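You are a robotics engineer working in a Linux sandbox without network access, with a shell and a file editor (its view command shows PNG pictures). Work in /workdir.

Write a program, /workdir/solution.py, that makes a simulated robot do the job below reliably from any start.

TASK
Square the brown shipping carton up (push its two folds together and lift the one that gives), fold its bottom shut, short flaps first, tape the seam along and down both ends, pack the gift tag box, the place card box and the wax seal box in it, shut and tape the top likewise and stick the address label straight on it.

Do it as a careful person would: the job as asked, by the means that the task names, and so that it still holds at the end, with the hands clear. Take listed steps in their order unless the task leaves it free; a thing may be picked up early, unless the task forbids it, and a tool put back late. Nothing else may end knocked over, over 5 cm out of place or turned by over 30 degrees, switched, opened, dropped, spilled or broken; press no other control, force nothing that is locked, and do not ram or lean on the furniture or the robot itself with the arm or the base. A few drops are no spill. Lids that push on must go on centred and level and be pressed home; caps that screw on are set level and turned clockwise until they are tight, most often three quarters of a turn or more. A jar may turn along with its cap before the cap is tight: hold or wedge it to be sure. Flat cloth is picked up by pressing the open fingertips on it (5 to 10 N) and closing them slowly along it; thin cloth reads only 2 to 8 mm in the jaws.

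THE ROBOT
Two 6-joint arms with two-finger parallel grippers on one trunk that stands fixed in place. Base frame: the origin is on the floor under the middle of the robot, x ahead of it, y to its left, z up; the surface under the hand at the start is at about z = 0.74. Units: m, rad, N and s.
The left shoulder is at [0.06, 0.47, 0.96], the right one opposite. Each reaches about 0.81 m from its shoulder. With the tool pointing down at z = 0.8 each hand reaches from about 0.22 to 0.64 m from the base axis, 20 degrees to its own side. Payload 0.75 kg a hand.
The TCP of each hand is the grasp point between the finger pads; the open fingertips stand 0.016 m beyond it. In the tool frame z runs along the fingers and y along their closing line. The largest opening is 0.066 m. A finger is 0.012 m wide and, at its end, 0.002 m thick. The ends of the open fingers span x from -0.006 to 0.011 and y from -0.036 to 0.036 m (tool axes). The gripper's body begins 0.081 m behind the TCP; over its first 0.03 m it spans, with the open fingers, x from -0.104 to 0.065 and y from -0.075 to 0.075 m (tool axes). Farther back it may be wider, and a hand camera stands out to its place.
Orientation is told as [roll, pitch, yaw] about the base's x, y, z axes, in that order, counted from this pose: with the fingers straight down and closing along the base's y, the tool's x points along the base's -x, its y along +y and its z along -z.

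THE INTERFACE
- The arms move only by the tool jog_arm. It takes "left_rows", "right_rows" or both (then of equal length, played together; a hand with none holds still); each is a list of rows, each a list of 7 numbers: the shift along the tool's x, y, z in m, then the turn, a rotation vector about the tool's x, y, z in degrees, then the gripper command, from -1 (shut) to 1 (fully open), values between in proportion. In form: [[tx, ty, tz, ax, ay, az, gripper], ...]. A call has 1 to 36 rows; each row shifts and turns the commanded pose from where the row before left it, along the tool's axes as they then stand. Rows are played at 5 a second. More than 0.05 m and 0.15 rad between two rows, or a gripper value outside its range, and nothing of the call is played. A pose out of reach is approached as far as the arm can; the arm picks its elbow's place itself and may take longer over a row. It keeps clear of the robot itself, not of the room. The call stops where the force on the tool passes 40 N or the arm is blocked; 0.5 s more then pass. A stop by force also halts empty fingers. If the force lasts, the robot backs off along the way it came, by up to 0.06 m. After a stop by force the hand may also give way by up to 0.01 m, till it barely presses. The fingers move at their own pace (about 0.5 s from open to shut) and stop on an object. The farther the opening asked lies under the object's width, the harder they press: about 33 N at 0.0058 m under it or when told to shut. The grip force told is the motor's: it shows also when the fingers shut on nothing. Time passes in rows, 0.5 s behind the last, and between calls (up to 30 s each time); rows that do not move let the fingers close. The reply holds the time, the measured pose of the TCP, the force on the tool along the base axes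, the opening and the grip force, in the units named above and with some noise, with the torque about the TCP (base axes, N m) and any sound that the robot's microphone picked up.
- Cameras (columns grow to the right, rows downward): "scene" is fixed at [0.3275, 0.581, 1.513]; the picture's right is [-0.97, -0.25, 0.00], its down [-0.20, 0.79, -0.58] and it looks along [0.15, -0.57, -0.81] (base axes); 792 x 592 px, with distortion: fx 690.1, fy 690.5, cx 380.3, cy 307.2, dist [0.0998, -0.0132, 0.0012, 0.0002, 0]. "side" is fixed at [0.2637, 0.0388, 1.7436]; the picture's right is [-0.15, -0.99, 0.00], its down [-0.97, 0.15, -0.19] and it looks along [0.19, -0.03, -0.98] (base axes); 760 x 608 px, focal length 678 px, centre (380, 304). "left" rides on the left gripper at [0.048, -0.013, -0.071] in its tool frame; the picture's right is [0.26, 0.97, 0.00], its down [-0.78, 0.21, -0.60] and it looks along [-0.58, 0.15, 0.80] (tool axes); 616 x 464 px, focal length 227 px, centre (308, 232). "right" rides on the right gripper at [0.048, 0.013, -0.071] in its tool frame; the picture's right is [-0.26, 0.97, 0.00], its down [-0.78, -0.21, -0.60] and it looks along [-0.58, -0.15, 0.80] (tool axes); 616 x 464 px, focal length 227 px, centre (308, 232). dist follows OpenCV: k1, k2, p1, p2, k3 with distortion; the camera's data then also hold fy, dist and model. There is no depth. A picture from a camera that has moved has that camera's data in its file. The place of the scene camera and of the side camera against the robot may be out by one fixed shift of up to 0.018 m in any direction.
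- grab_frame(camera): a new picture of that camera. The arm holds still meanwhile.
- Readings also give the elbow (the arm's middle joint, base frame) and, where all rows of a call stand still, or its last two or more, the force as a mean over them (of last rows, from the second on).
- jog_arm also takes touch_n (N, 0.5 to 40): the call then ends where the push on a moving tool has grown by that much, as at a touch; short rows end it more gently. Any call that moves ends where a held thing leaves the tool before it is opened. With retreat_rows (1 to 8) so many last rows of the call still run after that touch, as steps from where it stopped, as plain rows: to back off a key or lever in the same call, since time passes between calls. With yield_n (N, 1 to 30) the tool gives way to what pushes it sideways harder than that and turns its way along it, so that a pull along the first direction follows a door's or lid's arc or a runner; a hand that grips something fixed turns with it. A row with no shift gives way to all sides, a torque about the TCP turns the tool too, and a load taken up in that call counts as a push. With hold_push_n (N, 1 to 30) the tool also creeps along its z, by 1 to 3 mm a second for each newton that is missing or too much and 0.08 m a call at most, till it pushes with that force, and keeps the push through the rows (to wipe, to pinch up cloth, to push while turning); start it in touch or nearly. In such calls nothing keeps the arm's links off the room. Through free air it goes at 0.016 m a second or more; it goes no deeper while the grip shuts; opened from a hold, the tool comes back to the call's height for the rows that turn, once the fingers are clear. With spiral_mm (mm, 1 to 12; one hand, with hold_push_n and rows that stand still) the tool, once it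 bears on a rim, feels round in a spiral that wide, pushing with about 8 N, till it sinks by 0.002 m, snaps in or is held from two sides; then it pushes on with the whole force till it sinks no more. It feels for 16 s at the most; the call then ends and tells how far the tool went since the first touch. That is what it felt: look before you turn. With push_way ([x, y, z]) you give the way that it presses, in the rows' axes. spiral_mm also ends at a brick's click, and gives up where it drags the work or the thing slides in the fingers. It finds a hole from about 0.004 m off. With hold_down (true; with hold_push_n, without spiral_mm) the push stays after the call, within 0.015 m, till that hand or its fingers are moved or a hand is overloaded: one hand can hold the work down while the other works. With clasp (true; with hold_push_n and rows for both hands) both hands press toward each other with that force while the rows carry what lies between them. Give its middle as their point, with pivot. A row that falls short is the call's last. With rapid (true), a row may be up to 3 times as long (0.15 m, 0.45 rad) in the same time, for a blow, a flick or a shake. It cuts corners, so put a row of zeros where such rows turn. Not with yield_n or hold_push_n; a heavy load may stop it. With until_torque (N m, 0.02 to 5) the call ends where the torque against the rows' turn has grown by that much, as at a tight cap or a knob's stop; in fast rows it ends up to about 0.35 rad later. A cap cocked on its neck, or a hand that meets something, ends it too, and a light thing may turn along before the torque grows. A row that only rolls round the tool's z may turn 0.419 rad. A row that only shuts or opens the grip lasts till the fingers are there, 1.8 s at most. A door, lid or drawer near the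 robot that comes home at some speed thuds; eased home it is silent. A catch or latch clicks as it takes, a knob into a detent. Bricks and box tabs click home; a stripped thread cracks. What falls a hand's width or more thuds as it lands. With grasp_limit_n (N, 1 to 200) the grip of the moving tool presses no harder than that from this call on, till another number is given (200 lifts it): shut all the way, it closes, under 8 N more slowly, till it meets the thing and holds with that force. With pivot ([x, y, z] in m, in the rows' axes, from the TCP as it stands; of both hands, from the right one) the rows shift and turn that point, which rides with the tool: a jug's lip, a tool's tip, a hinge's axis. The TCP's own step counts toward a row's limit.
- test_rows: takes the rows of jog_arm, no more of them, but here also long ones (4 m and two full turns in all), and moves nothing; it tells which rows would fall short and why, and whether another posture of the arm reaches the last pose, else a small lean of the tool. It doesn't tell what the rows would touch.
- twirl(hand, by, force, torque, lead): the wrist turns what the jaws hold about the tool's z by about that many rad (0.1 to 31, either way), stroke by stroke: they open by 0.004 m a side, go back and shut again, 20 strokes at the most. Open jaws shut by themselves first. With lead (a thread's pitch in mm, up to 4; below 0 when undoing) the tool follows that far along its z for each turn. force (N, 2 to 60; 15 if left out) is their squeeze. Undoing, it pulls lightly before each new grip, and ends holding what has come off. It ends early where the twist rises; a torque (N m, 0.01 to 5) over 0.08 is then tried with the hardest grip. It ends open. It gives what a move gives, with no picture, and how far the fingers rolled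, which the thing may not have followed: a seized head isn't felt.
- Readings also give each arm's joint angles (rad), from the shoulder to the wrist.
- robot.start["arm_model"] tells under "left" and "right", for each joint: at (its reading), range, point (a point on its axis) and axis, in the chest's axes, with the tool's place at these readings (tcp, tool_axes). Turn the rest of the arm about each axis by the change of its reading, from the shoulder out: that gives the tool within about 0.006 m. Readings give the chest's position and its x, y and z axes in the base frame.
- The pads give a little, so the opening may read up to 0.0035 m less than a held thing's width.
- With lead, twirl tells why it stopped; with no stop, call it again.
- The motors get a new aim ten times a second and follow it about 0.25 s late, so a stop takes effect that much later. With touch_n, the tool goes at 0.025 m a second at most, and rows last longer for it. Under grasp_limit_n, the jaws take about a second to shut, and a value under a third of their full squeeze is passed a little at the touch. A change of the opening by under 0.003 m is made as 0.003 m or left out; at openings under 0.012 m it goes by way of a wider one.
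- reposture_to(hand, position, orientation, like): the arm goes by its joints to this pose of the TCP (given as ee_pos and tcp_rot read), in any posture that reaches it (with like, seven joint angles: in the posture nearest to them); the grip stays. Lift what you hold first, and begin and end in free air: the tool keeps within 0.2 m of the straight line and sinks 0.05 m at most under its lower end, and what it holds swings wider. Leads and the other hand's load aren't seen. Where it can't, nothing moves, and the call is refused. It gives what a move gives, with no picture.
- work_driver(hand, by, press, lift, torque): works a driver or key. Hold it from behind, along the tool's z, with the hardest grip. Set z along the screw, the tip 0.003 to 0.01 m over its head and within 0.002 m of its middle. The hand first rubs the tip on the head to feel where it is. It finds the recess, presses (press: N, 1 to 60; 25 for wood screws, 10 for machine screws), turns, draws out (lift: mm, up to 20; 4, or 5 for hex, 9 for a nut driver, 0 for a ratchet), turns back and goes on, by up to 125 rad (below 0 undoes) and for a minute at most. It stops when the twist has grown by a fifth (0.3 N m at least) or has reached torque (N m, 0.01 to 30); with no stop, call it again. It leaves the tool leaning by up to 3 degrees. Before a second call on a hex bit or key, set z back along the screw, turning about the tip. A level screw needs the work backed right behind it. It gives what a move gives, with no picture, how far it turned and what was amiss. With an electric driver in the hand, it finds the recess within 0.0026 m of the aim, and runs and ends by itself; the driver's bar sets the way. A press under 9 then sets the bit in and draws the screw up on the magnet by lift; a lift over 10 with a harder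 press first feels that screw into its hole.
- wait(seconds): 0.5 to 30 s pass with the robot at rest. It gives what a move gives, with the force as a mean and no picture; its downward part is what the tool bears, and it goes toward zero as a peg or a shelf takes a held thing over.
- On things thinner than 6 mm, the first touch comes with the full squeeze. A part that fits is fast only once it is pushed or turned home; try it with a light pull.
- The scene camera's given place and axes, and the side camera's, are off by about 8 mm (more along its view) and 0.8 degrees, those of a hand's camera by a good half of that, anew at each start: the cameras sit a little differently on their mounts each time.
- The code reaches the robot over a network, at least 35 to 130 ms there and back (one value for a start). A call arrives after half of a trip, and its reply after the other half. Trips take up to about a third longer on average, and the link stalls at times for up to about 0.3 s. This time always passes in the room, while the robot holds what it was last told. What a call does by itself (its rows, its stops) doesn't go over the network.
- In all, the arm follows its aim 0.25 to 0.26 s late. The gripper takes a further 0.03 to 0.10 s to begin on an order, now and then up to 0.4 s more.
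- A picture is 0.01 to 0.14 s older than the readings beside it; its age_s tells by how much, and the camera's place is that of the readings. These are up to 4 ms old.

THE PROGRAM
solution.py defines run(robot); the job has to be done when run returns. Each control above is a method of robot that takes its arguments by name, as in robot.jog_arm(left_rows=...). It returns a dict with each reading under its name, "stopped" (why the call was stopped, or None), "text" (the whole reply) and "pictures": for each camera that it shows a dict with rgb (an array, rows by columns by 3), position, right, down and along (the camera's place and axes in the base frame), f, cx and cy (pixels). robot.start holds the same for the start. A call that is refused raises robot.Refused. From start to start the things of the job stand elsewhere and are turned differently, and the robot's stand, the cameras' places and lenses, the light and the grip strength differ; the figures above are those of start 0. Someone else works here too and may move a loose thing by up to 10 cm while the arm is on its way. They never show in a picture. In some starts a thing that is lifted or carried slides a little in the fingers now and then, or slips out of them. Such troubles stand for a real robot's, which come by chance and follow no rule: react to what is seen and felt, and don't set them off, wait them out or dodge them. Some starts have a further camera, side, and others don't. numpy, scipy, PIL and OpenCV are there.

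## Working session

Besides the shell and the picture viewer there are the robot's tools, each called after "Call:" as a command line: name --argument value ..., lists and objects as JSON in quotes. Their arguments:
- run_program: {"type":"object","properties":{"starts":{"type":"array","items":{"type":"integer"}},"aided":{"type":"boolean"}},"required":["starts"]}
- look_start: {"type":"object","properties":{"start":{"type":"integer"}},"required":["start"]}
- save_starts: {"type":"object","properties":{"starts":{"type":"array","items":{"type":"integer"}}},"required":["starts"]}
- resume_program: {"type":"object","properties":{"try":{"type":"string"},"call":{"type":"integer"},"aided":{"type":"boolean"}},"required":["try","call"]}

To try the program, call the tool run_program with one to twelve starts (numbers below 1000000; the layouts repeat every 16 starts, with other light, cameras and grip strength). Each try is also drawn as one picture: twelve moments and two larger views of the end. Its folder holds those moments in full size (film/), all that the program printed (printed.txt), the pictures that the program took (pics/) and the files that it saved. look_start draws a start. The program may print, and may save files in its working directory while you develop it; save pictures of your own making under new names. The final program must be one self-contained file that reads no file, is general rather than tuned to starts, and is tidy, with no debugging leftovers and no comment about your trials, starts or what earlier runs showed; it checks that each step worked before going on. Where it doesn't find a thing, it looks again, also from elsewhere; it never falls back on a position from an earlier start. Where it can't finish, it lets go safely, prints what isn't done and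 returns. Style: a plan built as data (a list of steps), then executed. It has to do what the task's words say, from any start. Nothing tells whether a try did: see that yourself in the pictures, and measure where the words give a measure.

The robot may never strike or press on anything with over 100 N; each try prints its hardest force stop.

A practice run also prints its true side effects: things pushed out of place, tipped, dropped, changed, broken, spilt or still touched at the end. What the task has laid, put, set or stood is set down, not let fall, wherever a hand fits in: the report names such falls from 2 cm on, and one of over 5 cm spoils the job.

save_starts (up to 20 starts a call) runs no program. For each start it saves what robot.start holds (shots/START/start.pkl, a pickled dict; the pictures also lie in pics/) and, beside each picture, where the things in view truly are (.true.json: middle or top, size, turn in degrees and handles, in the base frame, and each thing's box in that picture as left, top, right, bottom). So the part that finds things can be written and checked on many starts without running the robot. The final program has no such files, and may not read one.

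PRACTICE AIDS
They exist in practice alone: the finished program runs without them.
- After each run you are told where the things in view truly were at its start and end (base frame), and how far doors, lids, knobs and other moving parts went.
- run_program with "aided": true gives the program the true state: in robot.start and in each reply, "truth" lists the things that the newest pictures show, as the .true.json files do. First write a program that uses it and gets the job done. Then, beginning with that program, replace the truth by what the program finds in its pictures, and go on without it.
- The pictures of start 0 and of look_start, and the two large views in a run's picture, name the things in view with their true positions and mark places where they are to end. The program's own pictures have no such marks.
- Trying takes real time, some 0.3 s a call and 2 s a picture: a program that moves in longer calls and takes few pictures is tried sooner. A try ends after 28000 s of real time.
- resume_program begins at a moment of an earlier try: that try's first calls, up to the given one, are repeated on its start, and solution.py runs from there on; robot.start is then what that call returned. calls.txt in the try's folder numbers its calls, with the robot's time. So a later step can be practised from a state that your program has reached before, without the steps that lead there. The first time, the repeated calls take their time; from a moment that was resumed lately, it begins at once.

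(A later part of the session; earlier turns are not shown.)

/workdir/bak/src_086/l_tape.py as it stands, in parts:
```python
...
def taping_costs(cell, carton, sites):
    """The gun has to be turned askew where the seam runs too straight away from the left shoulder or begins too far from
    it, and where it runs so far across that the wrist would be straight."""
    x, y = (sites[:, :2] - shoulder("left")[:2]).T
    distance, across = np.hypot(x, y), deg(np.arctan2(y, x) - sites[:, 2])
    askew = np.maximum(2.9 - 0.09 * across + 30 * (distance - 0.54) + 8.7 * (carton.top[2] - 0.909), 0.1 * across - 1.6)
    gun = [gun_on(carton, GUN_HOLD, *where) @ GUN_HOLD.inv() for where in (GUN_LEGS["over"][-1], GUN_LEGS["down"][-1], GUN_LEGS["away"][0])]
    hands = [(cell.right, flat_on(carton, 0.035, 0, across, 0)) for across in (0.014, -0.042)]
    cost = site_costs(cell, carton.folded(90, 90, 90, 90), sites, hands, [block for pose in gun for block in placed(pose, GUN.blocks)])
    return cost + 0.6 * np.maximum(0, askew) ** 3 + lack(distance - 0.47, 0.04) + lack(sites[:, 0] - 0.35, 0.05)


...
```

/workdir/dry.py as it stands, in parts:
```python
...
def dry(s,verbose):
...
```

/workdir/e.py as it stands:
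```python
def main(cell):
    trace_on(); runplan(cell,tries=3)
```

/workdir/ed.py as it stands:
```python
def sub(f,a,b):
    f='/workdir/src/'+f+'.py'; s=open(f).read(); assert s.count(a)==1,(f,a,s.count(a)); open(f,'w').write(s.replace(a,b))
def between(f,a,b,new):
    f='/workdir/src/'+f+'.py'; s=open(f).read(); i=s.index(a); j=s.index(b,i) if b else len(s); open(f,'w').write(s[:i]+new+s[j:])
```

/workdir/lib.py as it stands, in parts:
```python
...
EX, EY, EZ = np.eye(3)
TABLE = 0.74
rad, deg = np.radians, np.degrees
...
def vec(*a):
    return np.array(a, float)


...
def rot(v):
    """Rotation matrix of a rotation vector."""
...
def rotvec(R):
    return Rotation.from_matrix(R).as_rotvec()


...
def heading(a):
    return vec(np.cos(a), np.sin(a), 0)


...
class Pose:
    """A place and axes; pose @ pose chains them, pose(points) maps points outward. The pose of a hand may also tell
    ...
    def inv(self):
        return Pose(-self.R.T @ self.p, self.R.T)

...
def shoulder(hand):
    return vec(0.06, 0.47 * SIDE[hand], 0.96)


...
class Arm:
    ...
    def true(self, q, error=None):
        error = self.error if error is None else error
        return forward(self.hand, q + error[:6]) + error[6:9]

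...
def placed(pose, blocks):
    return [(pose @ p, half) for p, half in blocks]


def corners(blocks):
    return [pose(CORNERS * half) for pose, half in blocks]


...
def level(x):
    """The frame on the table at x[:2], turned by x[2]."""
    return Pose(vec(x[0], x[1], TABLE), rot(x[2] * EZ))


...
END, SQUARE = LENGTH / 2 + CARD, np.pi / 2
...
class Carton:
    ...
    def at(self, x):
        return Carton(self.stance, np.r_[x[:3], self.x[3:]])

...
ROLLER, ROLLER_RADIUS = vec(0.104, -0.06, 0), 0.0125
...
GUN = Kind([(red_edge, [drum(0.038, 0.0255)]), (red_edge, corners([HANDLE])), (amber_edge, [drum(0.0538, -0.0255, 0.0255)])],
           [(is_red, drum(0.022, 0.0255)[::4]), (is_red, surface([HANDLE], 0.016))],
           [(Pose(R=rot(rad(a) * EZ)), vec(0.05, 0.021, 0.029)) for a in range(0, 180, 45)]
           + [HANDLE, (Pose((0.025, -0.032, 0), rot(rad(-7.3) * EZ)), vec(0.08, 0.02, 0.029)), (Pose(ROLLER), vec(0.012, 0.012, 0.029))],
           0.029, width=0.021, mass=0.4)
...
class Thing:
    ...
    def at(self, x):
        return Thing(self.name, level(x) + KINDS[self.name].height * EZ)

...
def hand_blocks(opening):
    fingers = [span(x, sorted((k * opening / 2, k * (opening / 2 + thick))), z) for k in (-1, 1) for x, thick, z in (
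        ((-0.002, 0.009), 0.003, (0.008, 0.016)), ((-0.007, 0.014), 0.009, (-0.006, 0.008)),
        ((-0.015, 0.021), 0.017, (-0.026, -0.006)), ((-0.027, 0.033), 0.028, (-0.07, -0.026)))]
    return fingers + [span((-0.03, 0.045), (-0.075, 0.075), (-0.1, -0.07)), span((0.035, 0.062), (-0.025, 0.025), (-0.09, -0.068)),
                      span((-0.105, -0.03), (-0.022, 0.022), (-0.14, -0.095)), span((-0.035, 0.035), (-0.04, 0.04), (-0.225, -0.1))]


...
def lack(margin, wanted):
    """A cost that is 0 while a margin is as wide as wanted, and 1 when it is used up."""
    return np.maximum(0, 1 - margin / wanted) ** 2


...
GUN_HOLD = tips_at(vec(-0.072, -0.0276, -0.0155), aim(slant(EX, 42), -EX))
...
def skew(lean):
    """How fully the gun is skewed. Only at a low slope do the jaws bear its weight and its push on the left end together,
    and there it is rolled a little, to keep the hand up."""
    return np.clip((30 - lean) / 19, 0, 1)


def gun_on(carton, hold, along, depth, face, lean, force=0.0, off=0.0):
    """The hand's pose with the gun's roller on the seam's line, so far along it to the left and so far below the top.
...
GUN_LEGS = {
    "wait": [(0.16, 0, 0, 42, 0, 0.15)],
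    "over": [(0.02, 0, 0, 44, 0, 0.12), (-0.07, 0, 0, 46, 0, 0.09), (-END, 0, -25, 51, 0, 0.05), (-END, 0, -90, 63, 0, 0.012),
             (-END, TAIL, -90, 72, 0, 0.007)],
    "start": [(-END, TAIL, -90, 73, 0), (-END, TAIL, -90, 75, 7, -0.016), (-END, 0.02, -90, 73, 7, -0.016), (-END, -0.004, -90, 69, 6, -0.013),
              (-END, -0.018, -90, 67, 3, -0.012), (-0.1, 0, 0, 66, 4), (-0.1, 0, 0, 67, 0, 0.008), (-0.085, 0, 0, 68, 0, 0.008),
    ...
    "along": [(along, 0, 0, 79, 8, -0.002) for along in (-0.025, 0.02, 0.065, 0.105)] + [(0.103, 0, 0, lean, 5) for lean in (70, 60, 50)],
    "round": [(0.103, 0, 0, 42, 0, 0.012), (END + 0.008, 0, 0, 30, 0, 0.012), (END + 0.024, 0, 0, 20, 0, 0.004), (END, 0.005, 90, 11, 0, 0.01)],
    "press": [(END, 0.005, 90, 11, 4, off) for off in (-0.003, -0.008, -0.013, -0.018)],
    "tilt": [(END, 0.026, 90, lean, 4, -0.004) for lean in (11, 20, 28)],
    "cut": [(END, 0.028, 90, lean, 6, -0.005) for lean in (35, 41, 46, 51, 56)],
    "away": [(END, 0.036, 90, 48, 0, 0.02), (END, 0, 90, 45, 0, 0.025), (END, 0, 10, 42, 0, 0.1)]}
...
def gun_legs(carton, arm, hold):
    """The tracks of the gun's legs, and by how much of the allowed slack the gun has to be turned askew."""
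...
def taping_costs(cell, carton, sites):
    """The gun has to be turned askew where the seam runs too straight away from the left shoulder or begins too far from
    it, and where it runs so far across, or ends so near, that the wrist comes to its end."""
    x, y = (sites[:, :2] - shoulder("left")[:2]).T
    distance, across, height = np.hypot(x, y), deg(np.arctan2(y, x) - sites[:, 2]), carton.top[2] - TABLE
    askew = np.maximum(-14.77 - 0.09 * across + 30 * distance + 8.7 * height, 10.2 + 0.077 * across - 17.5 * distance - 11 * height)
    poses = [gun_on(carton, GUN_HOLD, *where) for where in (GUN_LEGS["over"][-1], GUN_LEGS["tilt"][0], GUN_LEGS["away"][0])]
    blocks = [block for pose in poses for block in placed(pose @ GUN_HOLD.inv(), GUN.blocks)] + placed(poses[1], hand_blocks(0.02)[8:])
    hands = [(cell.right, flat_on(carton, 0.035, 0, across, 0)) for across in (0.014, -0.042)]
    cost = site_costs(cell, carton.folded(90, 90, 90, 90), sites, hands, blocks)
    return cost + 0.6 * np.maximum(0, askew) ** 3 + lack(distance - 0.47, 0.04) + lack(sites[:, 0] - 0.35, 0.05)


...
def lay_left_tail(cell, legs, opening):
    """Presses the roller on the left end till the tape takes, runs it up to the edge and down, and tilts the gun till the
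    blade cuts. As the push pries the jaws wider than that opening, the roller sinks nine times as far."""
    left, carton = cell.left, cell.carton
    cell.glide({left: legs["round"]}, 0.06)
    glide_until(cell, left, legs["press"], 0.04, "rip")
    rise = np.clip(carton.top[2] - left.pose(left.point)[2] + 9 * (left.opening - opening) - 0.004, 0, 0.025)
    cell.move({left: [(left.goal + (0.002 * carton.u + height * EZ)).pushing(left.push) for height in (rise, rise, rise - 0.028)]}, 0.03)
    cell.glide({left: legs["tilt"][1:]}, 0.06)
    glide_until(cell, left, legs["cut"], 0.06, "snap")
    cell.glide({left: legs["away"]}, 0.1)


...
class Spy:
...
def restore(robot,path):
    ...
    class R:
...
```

```bash
cd /workdir; cat v/dry_a.txt v/dry_b.txt | python3 -c "
import sys,re
for l in sys.stdin:
    print(l.split()[0],' || '.join(p.strip()[:150] for p in l.split('|') if 'tape_seam' in p or 'TROUBLE' in p.upper() or 'fold_long' in p))
" | cut -c1-420; cat src/i_turn.py src/k_fold.py
```

```text
#0 7:tape_seam(0.41,0.05,-75)+d0.54a25k1.6 H(0.035, 10)q3=70r13+P0:0.28+P0:0.29 -askew=-16[ gl:2035] || 14:fold_long_(0.44,0.05,-70)+slide || 15:tape_seam(0.44,0.05,-70)+d0.56a22k0.8 H(0.035, 10)q3=73r13+P0:0.28+P0:0.29
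#1 6:fold_long_(0.46,0.04,-85)+slide || 7:tape_seam(0.46,0.04,-85)+d0.59a37k3.6 H(0.015, 10)q3=66r8 -askew=-36[ gl:2035] FAIL the carton is not shut, or not where the gun can be run over it 
#2 7:tape_seam(0.41,0.04,-80)+d0.56a29k2.3 H(0.015, 0)q3=66r14+P0:0.28+P0:0.29 lim=5[ move:2023] -askew=-23[ gl:2035] || 14:fold_long_(0.44,0.05,-70)+slide || 15:tape_seam(0.44,0.05,-70)+d0.56a22k0.9 H(0.035, 10)q3=73r14+P0:0.28+P0:0.29
#3 7:tape_seam(0.41,0.05,-75)+d0.54a25k1.6 H(0.035, 10)q3=70r13+P0:0.28+P0:0.29 -askew=-16[ gl:2035] || 14:fold_long_(0.44,0.05,-70)+slide || 15:tape_seam(0.44,0.05,-70)+d0.56a22k0.8 H(0.035, 10)q3=73r13+P0:0.28+P0:0.29
#4 7:tape_seam(0.41,0.05,-75)+d0.54a25k1.6 H(0.035, 10)q3=71r13+P0:0.28+P0:0.29 -askew=-16[ gl:2035] || 14:fold_long_(0.42,0.01,-80)+slide || 15:tape_seam(0.42,0.01,-80)+d0.58a28k1.7 H(0.015, 0)q3=78r14+P0:0.28+P0:0.29 lim=6[ move:2023] -askew=-17[ gl:2035]
#5 7:tape_seam(0.41,0.04,-80)+d0.56a29k2.3 H(0.015, 0)q3=66r14+P0:0.28+P0:0.29 lim=5[ move:2023] -askew=-23[ gl:2035] || 14:fold_long_(0.44,0.05,-70)+slide || 15:tape_seam(0.44,0.05,-70)+d0.56a22k0.9 H(0.035, 10)q3=73r14+P0:0.28+P0:0.29 obst=3[l8/label move:2023]
#6 7:tape_seam(0.38,0.01,-85)+d0.56a30k2.4 H(0.035, 0)q3=68r12+P0:0.29+P0:0.29 lim=5[ move:2023] -askew=-24[ gl:2035] || 14:fold_long_(0.43,-0.00,-85)+slide || 15:tape_seam(0.43,-0.00,-85)+d0.60a33k3.0 H(0.035, 0)q3=71r14 -askew=-30[ gl:2035] FAIL the carton is not shut, or not where the gun can be run over i
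#7 7:tape_seam(0.40,0.05,-75)+d0.54a24k1.6 H(0.035, 10)q3=71r13+P0:0.28+P0:0.29 -askew=-16[ gl:2035] || 14:fold_long_(0.43,0.05,-70)+slide || 15:tape_seam(0.43,0.05,-70)+d0.56a22k0.9 H(0.035, 10)q3=74r15+P0:0.28+P0:0.29 obst=3[l8/label move:2023]
#8 7:tape_seam(0.37,0.02,-80)+d0.54a25k1.6 H(0.035, 0)q3=70r18+P0:0.28+P0:0.29 -askew=-16[ gl:2035] || 14:fold_long_(0.43,-0.06,-100)+slide || 15:tape_seam(0.43,-0.06,-100)+d0.64a45k5.1 H(0.035, 0)q3=74r-10 -askew=-51[ gl:2035] FAIL the carton is not shut, or not where the gun can be run over
#9 7:tape_seam(0.40,0.05,-75)+d0.54a24k1.6 H(0.035, 10)q3=71r13+P0:0.28+P0:0.29 -askew=-16[ gl:2035] || 14:fold_long_(0.42,-0.05,-95)+slide || 15:tape_seam(0.42,-0.05,-95)+d0.63a40k5.3 H(0.055, 0)q3=68r1 -askew=-53[ gl:2035] FAIL the carton is not shut, or not where the gun can be run over it
#10 7:tape_seam(0.40,0.05,-75)+d0.54a24k1.5 H(0.035, 10)q3=71r12+P0:0.28+P0:0.29 -askew=-15[ gl:2035] || 14:fold_long_(0.43,0.01,-80)+slide || 15:tape_seam(0.43,0.01,-80)+d0.59a29k1.9 H(0.015, 0)q3=77r13+P0:0.28+P0:0.29 lim=6[ move:2023] obst=-0[l8/label move:2023] -askew=-19[ gl:2035]
#11 7:tape_seam(0.41,0.04,-80)+d0.56a29k2.3 H(0.015, 0)q3=66r14+P0:0.28+P0:0.29 lim=5[ move:2023] -askew=-23[ gl:2035] || 14:fold_long_(0.43,-0.00,-85)+slide || 15:tape_seam(0.43,-0.00,-85)+d0.60a33k3.0 H(0.035, 0)q3=71r14 -askew=-30[ gl:2035] FAIL the carton is not shut, or not where the gun can be run over i
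#12 7:tape_seam(0.40,0.05,-75)+d0.54a24k1.5 H(0.035, 10)q3=71r12+P0:0.28+P0:0.29 -askew=-15[ gl:2035] || 14:fold_long_(0.43,0.07,-65)+slide || 15:tape_seam(0.43,0.07,-65)+d0.55a17k1.5 H(0.035, 10)q3=73r17+P0:0.28+P0:0.28
#13 7:tape_seam(0.41,0.05,-75)+d0.54a25k1.6 H(0.035, 10)q3=71r13+P0:0.28+P0:0.29 -askew=-16[ gl:2035] || 14:fold_long_(0.42,0.01,-80)+slide || 15:tape_seam(0.42,0.01,-80)+d0.58a28k1.7 H(0.015, 0)q3=78r14+P0:0.28+P0:0.29 lim=6[ move:2023] -askew=-17[ gl:2035]
#14 7:tape_seam(0.41,0.04,-80)+d0.56a29k2.3 H(0.015, 0)q3=66r14+P0:0.28+P0:0.29 lim=5[ move:2023] -askew=-23[ gl:2035] || 14:fold_long_(0.47,0.01,-85)+slide obst=1[l8/label move:1366] || 15:tape_seam(0.47,0.01,-85)+d0.62a37k4.2 H(0.035, 0)q3=58r17 -askew=-42[ gl:2035] FAIL the carton is not shut, or not where the gun can be run over it
#15 7:tape_seam(0.41,0.05,-75)+d0.54a25k1.6 H(0.035, 10)q3=70r13+P0:0.28+P0:0.29 -askew=-16[ gl:2035] || 14:fold_long_(0.41,-0.05,-95)+slide || 15:tape_seam(0.41,-0.05,-95)+d0.62a39k5.4 H(0.055, 0)q3=70r1 -askew=-54[ gl:2035] FAIL the carton is not shut, or not where the gun can be run over it
# ---------------------------------------------------------------- turning the carton over

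def rolling_hold(carton, lean=25):
    """In the lying carton's frame: the pose in which the left hand pinches the upper of the flaps toward the robot."""
    point = vec(WIDTH * np.cos(carton.shear) - 0.018, 0.026 - HEIGHT / 2 - FLAP, WIDTH * np.sin(carton.shear) + CARD / 2)
    return tips_at(point, aim(heading(rad(90 - lean)), -EX))


def rolled(carton):
    """The carton as it stands when it has been rolled away from the robot, and the point that it rolls on."""
    stance, end = ("upturned", HEIGHT / 2 + FLAP) if carton.stance == "lying" else ("upright", HEIGHT / 2 + CARD)
    middle = carton.level((WIDTH / 2 * np.cos(carton.shear), end + CARD + WIDTH / 2, 0))
    return Carton(stance, np.r_[middle[:2], carton.x[2:4]]), vec(0, end, -CARD)


def rolling_path(carton, site, hold):
    pivot, start, end = rolled(carton)[1], carton.pose @ hold, site.pose @ hold
    path = [backed(start, 0.045) + 0.08 * EZ, backed(start, 0.045), start]
    for angle in range(6, 91, 6):
        t = np.clip((angle - 12) / 60, 0, 1)
        R = carton.level.toward(site.level, t).R @ rot(-rad(angle) * EX)
        path.append(Pose(carton.pose(pivot) * (1 - t) + site.pose(pivot) * t - R @ pivot, R) @ hold)
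    return path + [backed(end, 0.05)]


def rolling_hands(cell, carton):
    """The left hand's poses as it begins to roll the lying carton."""
    path = rolling_path(carton, rolled(carton)[0], rolling_hold(carton))
    return [(cell.left, path[k]) for k in (1, 2, 5)]


def roll_up(cell, stance):
    """The left hand takes the lying carton by a flap, and rolls it onto its far end at a site that suits the work to come."""
    arm, carton = cell.left, cell.carton
    if carton.stance != stance:
        carton = cell.known("carton", rolled(carton)[0])
    if carton.stance == stance:
        return
    standing = rolled(carton)[0]
    work = [packing_costs] * (stance == "upright") + [closing_costs, taping_costs]
    site = best_site(cell, standing, [holding((arm, standing.pose @ rolling_hold(carton))), work[0]], work[1:])[0]
    arm.grip = 0.2
    way = Way(arm, [rolling_path(carton, site, rolling_hold(carton, lean)) for lean in (25, 33, 15, 41)], cell.obstacles("carton"))
    cell.approach("carton", way)
    cell.move({arm: way.path[2]}, 0.08)
    cell.pinch(arm)
    cell.move({arm: way.path[3:-1]}, 0.1)
    cell.release([arm], 0.04)
    cell.move({arm: way.path[-1]}, 0.1)
    cell.things["carton"] = site
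    if cell.locate(site, carton).stance != stance:
        raise Trouble("the carton has not stayed standing")


def tipped(carton):
    """The upturned carton as it lies when it has been tipped away from the robot."""
    middle = carton.level((WIDTH / 2 * np.cos(carton.shear), WIDTH / 2 + CARD + FLAP + HEIGHT / 2, 0))
    return Carton("tipped", np.r_[middle[:2], carton.x[2], np.pi - carton.shear])


def tipping_path(carton, site, arm):
    """The shut fingertips press on an end wall, at its upper near corner, and go round the carton's far foot, which they
    draw over the table so that the carton comes to lie at the site."""
    first = carton.level @ Pose((WIDTH / 2 + CARD) * EY)
    last = site.level @ tipped(carton).level.inv() @ first

    def at(angle, force=0.0, off=0.0):
        foot = first.toward(last, np.clip((angle - 8) / 52, 0, 1)) @ Pose(R=rot(-rad(angle) * EX))
        point, inward = foot((-arm.side * (END + off) - 0.057 / np.tan(carton.shear), 0.015 - WIDTH, 0.15)), arm.side * foot.R[:, 0]
        return tips_at(point, aim(slant(inward, 80), foot.R[:, 1])).pushing(force * inward)

    return ([at(0, off=0.04) + 0.09 * EZ, at(0, off=0.02), at(0)] + [at(angle, 8) for angle in range(0, 91, 5)]
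            + [at(90), at(90, off=0.025), at(90, off=0.04) + 0.1 * EZ])


def tip_over(cell):
    """Both hands clasp the taped carton by its ends and tip it onto its far wall."""
    carton, arms = cell.carton, (cell.left, cell.right)
    if carton.stance == "upturned":
        carton = cell.known("carton", tipped(carton))
    if carton.stance == "tipped":
        return
    lying = tipped(carton)
    hands = [(arm, pose) for arm in arms for pose in tipping_path(carton, lying, arm)[-10::4]]
    site = best_site(cell, lying, [holding(*hands, *rolling_hands(cell, lying))])[0]
    cell.left.grip = cell.right.grip = -1.0
    ways = [Way(arm, [tipping_path(carton, site, arm)]) for arm in arms]
    cell.approach("carton", *ways)
    for first, last, speed in ((2, 4, 0.04), (4, -2, 0.08), (-2, None, 0.15)):
        cell.move({way.arm: way.path[first:last] for way in ways}, speed)
    carton, cell.things["carton"] = cell.carton, site
    if cell.locate(site, carton).stance != "tipped":
        raise Trouble("the carton has not tipped over")


# ---------------------------------------------------------------- folding an end shut

def on_flap(carton, k, angle, radius, shift, R, force=0.0, off=0.0, finger=0.0):
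    """The pose that pushes on a standing carton's flap, folded so far, at that distance from its crease."""
    hinge, t = carton.hinge(k), rad(angle)
    normal = hinge.R @ vec(-np.cos(t), 0, np.sin(t))
    point = hinge(radius * vec(np.sin(t), 0, np.cos(t))) + (CARD / 2 + off) * normal + shift
    return pressing(point, normal, R, finger).pushing(-force * normal)


def flap_path(carton, k, last, radius, shift, axes, force, finger=0.0):
    """From clear above a flap onto it, and round with it to the last angle; axes(angle) gives the hand's axes."""
    first = min(deg(carton.flaps[k]), last - 20)

    def at(angle, force=0.0, off=0.0):
        return on_flap(carton, k, angle, radius, shift, axes(angle), force, off, finger)

    angles = np.linspace(first, last, int((last - first) / 12) + 2)
    return [at(first, off=0.03) + 0.04 * EZ, at(first, off=0.018)] + [at(a, force * min(1, (a - first) / 45)) for a in angles]


def short_path(carton, arm, last, across):
    inward = arm.side * carton.u
    return flap_path(carton, 2 + arm.side, last, 0.05, across * carton.w, lambda a: aim(slant(inward, 50 - a / 8), -inward), 5)


def holding_path(carton, arm):
    """One open finger presses the short flap on its side down; then the hand rights itself, a finger on each flap."""
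    inward, k, where = arm.side * carton.u, 2 + arm.side, 0.046 * carton.w

    def axes(lean):
        return aim(rot(rad(10) * carton.u) @ slant(inward, lean), -carton.w)

    finger = -0.0345 * np.sign(axes(0)[:, 1] @ inward)
    path = flap_path(carton, k, 97, 0.0725, where, lambda a: axes(28), 3.5, finger)
    path += [on_flap(carton, k, 97, 0.0725, where, axes(lean), force, 0, finger) for lean, force in ((17, 3.5), (6, 7))]
    return path + [path[-1] + 0.015 * EZ, path[-1] + (0.1 * EZ - 0.04 * outward(arm, carton.top))]


def long_flap_hold(carton, arm, k, angle, lean=65, roll=-1):
    """The pose that pinches a long flap, folded so far, by its end on the hand's side."""
    inward, flap = arm.side * carton.u, carton.hinge(k) @ Pose(R=rot(rad(angle) * EY))
    z = inward * np.sin(rad(lean)) - flap.R[:, 2] * np.cos(rad(lean))
    return tips_at(flap(0.048 * EZ) - 0.08 * inward, aim(z, roll * flap.R[:, 2]))


def pinching_way(cell, arm, k):
    """The fingers take a long flap by its end, turn it about its crease and let it come back half way."""
    carton, paths, arm.grip = cell.carton, [], grip_for(0.03)
    angles = np.linspace(min(deg(carton.flaps[k]), 50), 78, 9)
    for how in ((65, -1), (65, 1), (75, -1), (75, 1)):
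        start, *poses = (long_flap_hold(carton, arm, k, angle, *how) for angle in (*angles, 68, 58, 48))
        pushing = [pose.pushing(-(3 + angle / 25) * EZ) for pose, angle in zip(poses, angles[1:])]
        paths.append([backed(start, 0.045) + 0.03 * EZ, backed(start, 0.045), start] + pushing + poses[-3:])
    return Way(arm, paths, cell.obstacles("carton"))


def folding_costs(cell, carton, sites, holder, helper):
    """The costs of shutting an end with one hand as the holder of the short flaps."""
    hands = [(holder, pose) for pose in holding_path(carton, holder)[-3:-1]]
    hands += [(arm, pose) for arm in (holder, helper) for pose in short_path(carton, arm, 100, 0)[1::5]]
    hands += [(arm, long_flap_hold(carton, arm, k, angle)) for arm, k in ((helper, 0), (holder, 2)) for angle in (0, 78)]
    return site_costs(cell, carton, sites, hands)


def closing_costs(cell, carton, sites):
    return np.minimum(folding_costs(cell, carton, sites, cell.left, cell.right), folding_costs(cell, carton, sites, cell.right, cell.left))


def fold_states(carton):
    return [carton.folded(*angles) for angles in ((0, 57, 0, 57), (42, 88, 42, 88), (42, 88, 0, 88), (0, 0, 0, 0))]


def fold_short_flaps(cell):
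    """Both hands fold the short flaps in together. They spring back half way."""
    carton = cell.known("carton", *fold_states(cell.carton))
    if carton.flaps[1::2].min() > rad(40):
        return
    carton = bring(cell, closing_costs, taping_costs)
    cell.left.grip = cell.right.grip = -1.0
    ways = [Way(arm, [short_path(carton, arm, 100, 0)]) for arm in (cell.left, cell.right)]
    cell.approach("carton", *ways)
    cell.move({way.arm: way.path[2:] for way in ways}, 0.1)
    cell.call("wait", seconds=3)
    cell.move({way.arm: eased(way.path[:-4:-1]) + [way.path[-3] + (0.06 * EZ - 0.02 * way.arm.side * carton.u)] for way in ways}, 0.12)
    cell.things["carton"] = cell.carton.folded(0, 57, 0, 57)
    if cell.locate(*fold_states(cell.carton)[::3]).flaps[1::2].min() < rad(40):
        raise Trouble("the short flaps have not stayed folded")


def hold_short_flaps(cell, holder, helper):
    """Both hands press the short flaps down, and the holder takes both over. Returns the path by which it is to leave."""
    carton, holder.grip, helper.grip = cell.carton, 1.0, -1.0
    hold, press = Way(holder, [holding_path(carton, holder)]), Way(helper, [short_path(carton, helper, 93, -0.02)])
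    cell.approach("carton", hold, press)
    cell.move({holder: hold.path[2:-4], helper: press.path[2:]}, 0.08)
    cell.move({holder: hold.path[-4:-2]}, 0.05)
    cell.move({helper: [helper.goal + 0.01 * EZ, helper.goal + (0.07 * EZ - 0.06 * helper.side * carton.u)]}, 0.1)
    return hold.path[-2:]


def turn_long_flap(cell, way, last):
    cell.move({way.arm: way.path[2]}, 0.08)
    cell.pinch(way.arm)
    cell.move({way.arm: way.path[3:last]}, 0.1)


def fold_long_flaps(cell):
    """One hand holds the short flaps down while the other folds the near long flap over them; then it folds the far flap.
    With both flaps in their fingers, the hands slide the carton to a better site for taping if there is need."""
    carton, arms = cell.known("carton", *fold_states(cell.carton)), (cell.left, cell.right)
    holder, helper = min(arms, arms[::-1], key=lambda pair: folding_costs(cell, carton, carton.x[None, :3], *pair)[0])
    if carton.flaps[1::2].min() < rad(80) or carton.flaps[0] < rad(25):
        leaving = hold_short_flaps(cell, holder, helper)
        near = pinching_way(cell, helper, 0)
        cell.begin(near)
        turn_long_flap(cell, near, -3)
        cell.move({holder: leaving}, 0.1)
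    else:
        near = pinching_way(cell, helper, 0)
        cell.approach("carton", near)
        turn_long_flap(cell, near, -3)
    cell.things["carton"] = cell.carton.folded(78, 88, deg(cell.carton.flaps[2]), 88)
    far = pinching_way(cell, holder, 2)
    cell.begin(far)
    turn_long_flap(cell, far, 5)
    cell.move({helper: near.path[-3:], holder: far.path[5:-3]}, 0.1)
    cell.call("wait", seconds=6)
    cell.move({holder: far.path[-3:]}, 0.1)
    carton = cell.things["carton"] = cell.carton.folded(42, 88, 42, 88)
    site, gain = best_site(cell, carton, [taping_costs, holding(*((arm, arm.goal) for arm in arms))])
    if gain > 0.6:
        slide(cell, arms, carton, site, 2)
    cell.release(arms, 0.02)
    cell.move({arm: backed(arm.goal, 0.05) for arm in arms}, 0.1)
    flaps = cell.locate(cell.carton, *fold_states(cell.carton)[::2]).flaps
    if flaps[::2].min() < rad(25) or flaps[1::2].min() < rad(78):
        raise Trouble("the long flaps have not stayed over the short ones")
```

```bash
cd /workdir; cat > kl3.py <<'E'
from lib import *
names=[n[0]+str(k) for n,leg in GUN_LEGS.items() for k in range(len(leg))]
for case in ((86,183,103),(86,482,97)):
    cell=restore(None,case); c=cell.carton; arm=cell.left; arm.error[:]=0
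    print(c.stance,c.top[2],'rows: distance; cols across 5..40')
    for d in (0.49,0.52,0.55,0.58,0.61):
        row=[]
        for across in range(5,41,5):
            az=rad(-50); site=np.r_[shoulder('left')[:2]+d*heading(az)[:2],az-rad(across)]
            k=c.at(site); legs,w=gun_legs(k,arm,GUN_HOLD)
            dev=[deg(k.level.R.T@rotvec(arm.true(q).R@gun_on(k,GUN_HOLD,*wh).R.T))/(vec(4,2,8)+skew(wh[3])*vec(4,0,-5)) for n in legs for (q,_),wh in zip(legs[n],GUN_LEGS[n])]
            j,a=np.unravel_index(np.abs(dev).argmax(),(len(dev),3))
            p=dev[names.index('p0')]*vec(8,2,3)
            row.append('%.1f %s%s[%3d%3d]'%(w,names[j],'rly'[a],p[0],p[2]))
        print(d,*row)
E
OMP_NUM_THREADS=1 python3 kl3.py
```

```text
upturned 0.90875 rows: distance; cols across 5..40
0.49 0.7 o4y[  0  0] 1.1 t0l[ -3  1] 1.5 t0l[ -8  0] 1.6 t0l[ -7  1] 2.4 r3y[ -3  6] 2.7 t2r[-18  2] 3.2 t0r[-23  1] 3.5 t1r[-25  0]
0.52 1.7 s0y[  0  0] 1.3 s0y[ -1  0] 0.9 t0l[ -3  0] 1.1 t0l[ -3  1] 1.9 r3y[  0  3] 3.2 t2r[-19  1] 3.3 t2r[-22  1] 3.5 t1r[-24  0]
0.55 2.7 s0y[  0  0] 2.3 s0y[  0  0] 1.8 s0y[  0  0] 1.4 s0y[  0  1] 1.5 r3y[  1  2] 2.6 r3y[  5  6] 3.5 t2r[-21  0] 3.5 t1r[-23  0]
0.58 3.6 s0y[  0  0] 3.2 s0y[  0  0] 2.8 s0y[  0  0] 2.3 s0y[  0  0] 1.8 s0y[  1  1] 2.0 r3y[  4  5] 3.6 t2r[-21  0] 3.6 t2r[-22  0]
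0.61 4.6 o4l[-35 -6] 4.0 s0y[  0  0] 3.6 s0y[  0  0] 3.2 s0y[  0  0] 2.7 s0y[  0  1] 2.2 s0y[  3  4] 3.6 t2r[-20  0] 3.5 t2r[-20  0]
upright 0.8345 rows: distance; cols across 5..40
0.49 0.8 r3y[  2  1] 2.1 r3y[  8  4] 3.4 t0l[-20  1] 3.2 r3l[-16  3] 3.5 r3l[-12  6] 4.1 r3y[ -9 11] 5.7 r3y[ -7 15] 5.9 t1r[-37  0]
0.52 0.9 o4y[  0  0] 1.4 r3y[  3  2] 2.4 r3l[-13  1] 2.3 r3l[-12  0] 2.4 r3l[ -7  5] 3.6 r3y[ -4  9] 5.2 r3y[  0 14] 5.8 t2r[-35  0]
0.55 1.9 s0y[  0  0] 1.5 s0y[  0  0] 1.3 r3l[ -2  1] 1.3 r3l[ -5  0] 1.3 r3y[  0  2] 2.9 r3y[  4  7] 4.5 r3y[  8 12] 5.7 t2r[-33  0]
0.58 2.9 s0y[  0  0] 2.5 s0y[  0  0] 2.1 s0y[  0  0] 1.6 s0y[  0  0] 1.1 s0y[  1  1] 2.4 r3y[  6  5] 4.1 r3y[  8 10] 5.6 t2r[-32  0]
0.61 3.8 s0y[  0  0] 3.5 s0y[  0  0] 3.0 s0y[  0  0] 2.6 s0y[  0  0] 2.1 s0y[  0  0] 2.1 r3y[  5  5] 3.7 r3y[  8  9] 5.4 t2r[-30  0]
```

```bash
cd /workdir; cat > kl4.py <<'E'
from lib import *
cell=restore(None,(86,482,97)); c=cell.carton
print(c.top, TABLE)
for lean in (11,14,17):
  for psi in (10,18,25,32):
    P=gun_on(c,GUN_HOLD,END,0.02,90,lean); ro=(P@GUN_HOLD.inv())(ROLLER); s=skew(lean)
    P=Pose(ro,rot(rad(4)*s*EZ)@rot(rad(psi-18*s)*-c.u)@rot(-rad(4)*s*EZ))@Pose(-ro)@P
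    B=corners(placed(P,hand_blocks(0.022)))
    lo=[b[b[:,2].argmin()] for b in B]
    print(lean,psi,[int(1e3*(l[2]-TABLE)) for l in lo],'lowest at',np.round(c.level.R.T@(min(lo,key=lambda l:l[2])-c.top),3))
E
python3 kl4.py
```

```text
[0.4811 0.0613 0.8345] 0.74
11 10 [122, 118, 114, 108, 146, 148, 151, 156, 84, 134, 140, 126] lowest at [-0.328 -0.085 -0.01 ]
11 18 [118, 115, 112, 108, 141, 144, 148, 154, 89, 133, 152, 133] lowest at [-0.386 -0.036 -0.005]
11 25 [113, 111, 109, 106, 136, 138, 143, 150, 91, 132, 160, 136] lowest at [-0.387 -0.034 -0.003]
11 32 [108, 106, 105, 103, 129, 132, 137, 145, 92, 129, 167, 139] lowest at [-0.387 -0.032 -0.002]
14 10 [130, 127, 123, 117, 154, 156, 160, 165, 95, 146, 149, 137] lowest at [-0.329 -0.081  0.001]
14 18 [127, 124, 122, 119, 150, 152, 158, 165, 102, 147, 163, 146] lowest at [-0.386 -0.029  0.008]
14 25 [122, 119, 118, 116, 144, 147, 152, 160, 103, 144, 170, 149] lowest at [-0.386 -0.025  0.009]
14 32 [116, 114, 114, 113, 137, 140, 146, 154, 104, 141, 176, 151] lowest at [-0.387 -0.021  0.01 ]
17 10 [139, 135, 131, 126, 162, 164, 168, 173, 106, 159, 157, 148] lowest at [-0.329 -0.077  0.012]
17 18 [135, 133, 131, 130, 158, 161, 167, 175, 115, 160, 174, 159] lowest at [-0.385 -0.021  0.021]
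17 25 [130, 128, 127, 127, 151, 155, 161, 170, 116, 157, 181, 162] lowest at [-0.385 -0.016  0.022]
17 32 [123, 122, 122, 123, 144, 147, 154, 163, 116, 153, 186, 163] lowest at [-0.386 -0.011  0.022]
```

```bash
cd /workdir; python3 - <<'E'
from ed import *
between('l_tape','    askew = np.maximum(-14.77','    hands = [(cell.right, flat_on','''    askew = np.max([30 * distance + 8.7 * height - 0.09 * across - 14.8, 0.24 * (across - 19), 19.5 - 30 * distance - 18 * height], 0)
    gun = [gun_on(carton, GUN_HOLD, *GUN_LEGS[leg][k]) @ GUN_HOLD.inv() for leg, k in (("over", -1), ("cut", 0), ("away", 0))]
''')
sub('l_tape','sites, hands, blocks)','sites, hands, [block for pose in gun for block in placed(pose, GUN.blocks)])')
sub('l_tape','0.6 * np.maximum(0, askew) ** 3 + lack(distance - 0.47, 0.04) + ','0.4 * askew ** 3 + ')
sub('l_tape','(30 - lean) / 19','(30 - lean) / 18')
sub('l_tape','(END, 0.005, 90, 11, 0, 0.01)','(END, 0.005, 90, 12, 0, 0.01)')
sub('l_tape','(END, 0.005, 90, 11, 4, off)','(END, 0.005, 90, 12, 4, off)')
sub('l_tape','''    "tilt": [(END, 0.026, 90, lean, 4, -0.004) for lean in (11, 20, 28)],
''','''    "tilt": [(END, 0.02, 90, 20, 4, -0.004), (END, 0.026, 90, 28, 4, -0.004)],
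''')
sub('l_tape','legs["tilt"][1:]','legs["tilt"]')
sub('l_tape','rise - 0.028','rise - 0.023')
E
./mk e.py; cat > dr.sh <<'E'
(OMP_NUM_THREADS=1 python3 dry.py 0 1 2 3 4 5 6 7 > v/dry_a.txt 2>&1 &  OMP_NUM_THREADS=1 python3 dry.py 8 9 10 11 12 13 14 15 > v/dry_b.txt 2>&1; wait)
cat v/dry_a.txt v/dry_b.txt | python3 -c "
import sys,re
for l in sys.stdin:
    l=re.sub(r'\+P0:[.\d]+| -askew=\S+ \S+|H\(.*?\)q3=\d+','',l)
    print(l.split()[0],' | '.join(p.strip()[:130] for p in l.split('|') if 'tape_seam' in p or 'FAIL' in p or 'Error' in p or '=' in p and 'cpu' not in p))
" | cut -c1-330
E
bash dr.sh
```

```text
#0 7:tape_seam(0.38,0.05,-75)+d0.53a23k1.3 r21 | 15:tape_seam(0.44,0.05,-70)+d0.56a22k0.8 r13
#1 7:tape_seam(0.47,0.07,-70)+d0.57a25k1.6 r14+P2:0.28 | 12:pack q3r=41[ approach:1739] | 13:fold_short(0.46,0.08,-95)+slide q3r=41[ approach:1396] | 14:fold_long_(0.47,0.05,-70)+slide lim=4[ move:1884] | 15:tape_seam(0.47,0.05,-70)+d0.58a24k1.3 r16
#2 7:tape_seam(0.43,0.08,-70)+d0.53a23k1.4 r17 | 15:tape_seam(0.44,0.05,-70)+d0.56a22k0.9 r14
#3 7:tape_seam(0.38,0.05,-75)+d0.53a23k1.3 r21 | 15:tape_seam(0.44,0.05,-70)+d0.56a22k0.8 r13
#4 7:tape_seam(0.39,0.04,-75)+d0.55a23k1.2 r25 | 15:tape_seam(0.42,0.04,-70)+d0.56a20k1.0 r12
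#5 7:tape_seam(0.38,0.04,-75)+d0.54a22k1.1 r25 | 15:tape_seam(0.44,0.05,-70)+d0.56a22k0.9 r14
#6 7:tape_seam(0.37,0.04,-75)+d0.53a21k0.9 r25 | 15:tape_seam(0.43,-0.02,-80)+d0.61a27k1.9 r16 lim=6[ move:2022] | 16:stick_labe(0.43,-0.02,-80)+L(25, 1)lay1 arms=-1[l8/r8 move:2153]
#7 7:tape_seam(0.39,0.04,-75)+d0.54a22k1.2 r25 | 15:tape_seam(0.43,0.05,-70)+d0.56a22k0.9 r15
#8 7:tape_seam(0.37,0.01,-80)+d0.55a24k1.4 r16 | 14:fold_long_(0.43,-0.02,-80)+slide obst=3[l8/label move:1366] | 15:tape_seam(0.43,-0.02,-80)+d0.61a27k1.9 r16 lim=6[ move:2022] | 16:stick_labe(0.43,-0.02,-80)+L(25, 1)lay1 arms=-1[l8/r8 move:2153]
#9 7:tape_seam(0.39,0.04,-75)+d0.54a22k1.2 r25 | 15:tape_seam(0.42,-0.02,-80)+d0.60a26k1.8 r15 lim=6[ move:2022] | 16:stick_labe(0.42,-0.02,-80)+L(25, 1)lay1 arms=-1[l8/r8 move:2153]
#10 7:tape_seam(0.39,0.04,-75)+d0.54a22k1.2 r25 | 15:tape_seam(0.43,0.02,-75)+d0.58a25k1.1 r17 | 16:stick_labe(0.43,0.02,-75)+L(45, 1)lay2 arms=-7[l8/r8 move:2153]
#11 7:tape_seam(0.43,0.07,-70)+d0.54a22k1.1 r17 | 15:tape_seam(0.43,0.04,-70)+d0.57a20k1.1 r11
#12 7:tape_seam(0.39,0.04,-75)+d0.54a22k1.2 r25 | 15:tape_seam(0.44,0.05,-70)+d0.57a22k0.9 r14 | 16:stick_labe(0.44,0.05,-70)+L(45, 1)lay3 arms=-1[l8/r8 move:2153]
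#13 7:tape_seam(0.39,0.04,-75)+d0.54a22k1.2 r25 | 15:tape_seam(0.42,0.04,-70)+d0.56a20k1.0 r12
#14 7:tape_seam(0.39,0.04,-75)+d0.54a22k1.1 r25 | 15:tape_seam(0.41,0.05,-60)+d0.55a10k1.4 r17+P2:0.28
#15 7:tape_seam(0.38,0.05,-75)+d0.53a23k1.3 r21 | 15:tape_seam(0.42,0.04,-65)+d0.56a15k1.5 r17
```

```bash
cd /workdir; cat src/z_dev.py | sed -n 1,173p | cut -c1-210 | grep -n "def \|^class" ; sed -n '/^def show/,/^def [a-z]/p' src/z_dev.py | head -30; sed -n '/^def replay/,/^def [a-z]/p' src/z_dev.py | head -30; grep -n "" runs/086_start99/out.txt | sed -n '/tape the bottom/,$p' | cut -c1-200 | head -50
```

```text
5:def short(n): return n.replace('brown shipping carton','C').replace(' ','_')
6:class Spy:
7:    def __init__(s,robot): s._r=robot; s.start=robot.start; s.Refused=robot.Refused; s.rig=None; s.note(robot.start)
8:    def note(s,rep):
10:    def __getattr__(s,name):
11:        def f(**kw):
24:def plain(o):
30:def unplain(o,rig=None):
38:def state(rig):
40:def checkpoint(rig,name):
42:def restore(robot,path):
58:def say(rig,tag,*arms):
62:def tcarton(tag=''):
65:def draw(view,blocks,col=(255,0,0),k=1,im=None):
75:def crop(view,im,centre,size,k=1,out=480):
79:def snap(rig,*names):
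81:def runplan(cell,first=0,last=99,tries=2):
94:def brief(t): return cs(t) if isinstance(t,Carton) else f'{t.name} {np.round(t.pose.p,4)} {deg(t.x[2]):.1f}'
95:def logged(owner,name,f):
97:    def h(*a,**k):
100:def trace_on():
102:    def fit(*a,**k): r=g(*a,**k); last[0]=r[1]; (a[0].name=='label') and print(f'[{NCALL[0]}]   label',np.round((a[0].pose.inv()@r[0].pose).p*1e3),round(deg(a[0].pose.gap(r[0].pose)[1]),1),round(r[1],2)); retur
109:def run(robot):
119:def ortho(view,origin,a,b,ra,rb,k=3000,grid=0.01):
135:def shot(rig,name,centre,size=0.2,tag='',out=380,flip=False):
140:def lying(x): return level(x)+CARD*EZ
141:def tilt(d,t): return d*np.sin(rad(t))-EZ*np.cos(rad(t))
142:def show(views,blocks,centre,size=0.45,tag='',out=380):
147:def cs(c): return f'{c.stance} {np.round(c.x[:2],4)} {np.round(deg(c.x[2:]),1)}'
148:def keep(views,name): pickle.dump([plain({k:v for k,v in dict(name=w.name,rgb=w.rgb,f=w.f,c=w.c,dist=w.dist,pose=w.pose,white=w.white).items()}) for w in views],open(f'views_{name}.pkl','wb'))
149:def kept(path):
154:def gun_err(cell,tag,c=None,off=vec(0.0055,-0.003,0)):
159:def qs(q): return np.round(deg(q)).astype(int)
160:def tails(carton,views):
166:def replay(run,start,last,count=4):
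170:        def grab_frame(s,camera):
def show(views,blocks,centre,size=0.45,tag='',out=380):
    for v in views:
        im=crop(v,draw(v,blocks,k=2),np.asarray(centre,float),size,2,out)
        cv2.putText(im,f'{NCALL[0]} {tag}',(4,16),0,0.5,(0,0,255),2); SHOTS.append(im)
    S=SHOTS+[np.zeros_like(im)]*(-len(SHOTS)%4); cv2.imwrite('shots.png',np.vstack([np.hstack(S[i:i+4]) for i in range(0,len(S),4)]))
def cs(c): return f'{c.stance} {np.round(c.x[:2],4)} {np.round(deg(c.x[2:]),1)}'
def replay(run,start,last,count=4):
    """The cell and its views as they were at the picture calls that end with call `last`."""
    d=f'/workdir/runs/{run:03d}_start{start}'; L={e['n']:e for e in pickle.load(open(d+'/log.pkl','rb'))}; cell=restore(None,(run,last,start))
    class R:
        def grab_frame(s,camera):
            n=max(n for n in L if n<=last and L[n]['name']=='grab_frame' and camera in L[n]['cams'])
            return dict(pictures={camera:dict(L[n]['cams'][camera],rgb=cv2.imread(f'{d}/im/{n:03d}_{camera}.png')[...,::-1].copy())})
    cell.robot=R(); return cell
32:--- 7 tape the bottom [call 153 t=240.7]
33:[153]   best_site [0.401 0.08 ] -70 gain 0.1
34:[159]   spot tape gun [0.5895 0.3763 0.7672] -89.6 s=0.19 d=[ 2. -5.]
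35:[160] TROUBLE the tape gun is not where it was @approach:1160<take:1665<tape_seam:2056
36:[164]   spot upturned [0.3881 0.0531] [-75.2  90.9  41.7  88.   44.9  88. ] s=0.73 d=[ 0. -0.]
37:[164]   best_site [0.401 0.08 ] -70 gain 0.1
38:[168]   spot tape gun [0.5878 0.3806 0.7675] -90.5 s=0.76 d=[ 0. -1.]
39:[174]   spot tape gun [0.5896 0.3763 0.7668] -93.5 s=0.17 d=[ 2. -4.]
40:[175] TROUBLE the tape gun is not where it was @approach:1160<take:1665<tape_seam:2056
41:[179]   spot upturned [0.3881 0.0535] [-75.2  90.5  42.   88.   45.1  88. ] s=0.71 d=[-0.  0.]
42:[179]   best_site [0.401 0.08 ] -70 gain 0.1
43:[183]   spot tape gun [0.5877 0.3808 0.7677] -90.5 s=0.75 d=[-0.  0.]
44:[189]   spot tape gun [0.5896 0.3767 0.7673] -91.6 s=0.19 d=[ 2. -4.]
45:[190] TROUBLE the tape gun is not where it was @approach:1160<take:1665<tape_seam:2056
```

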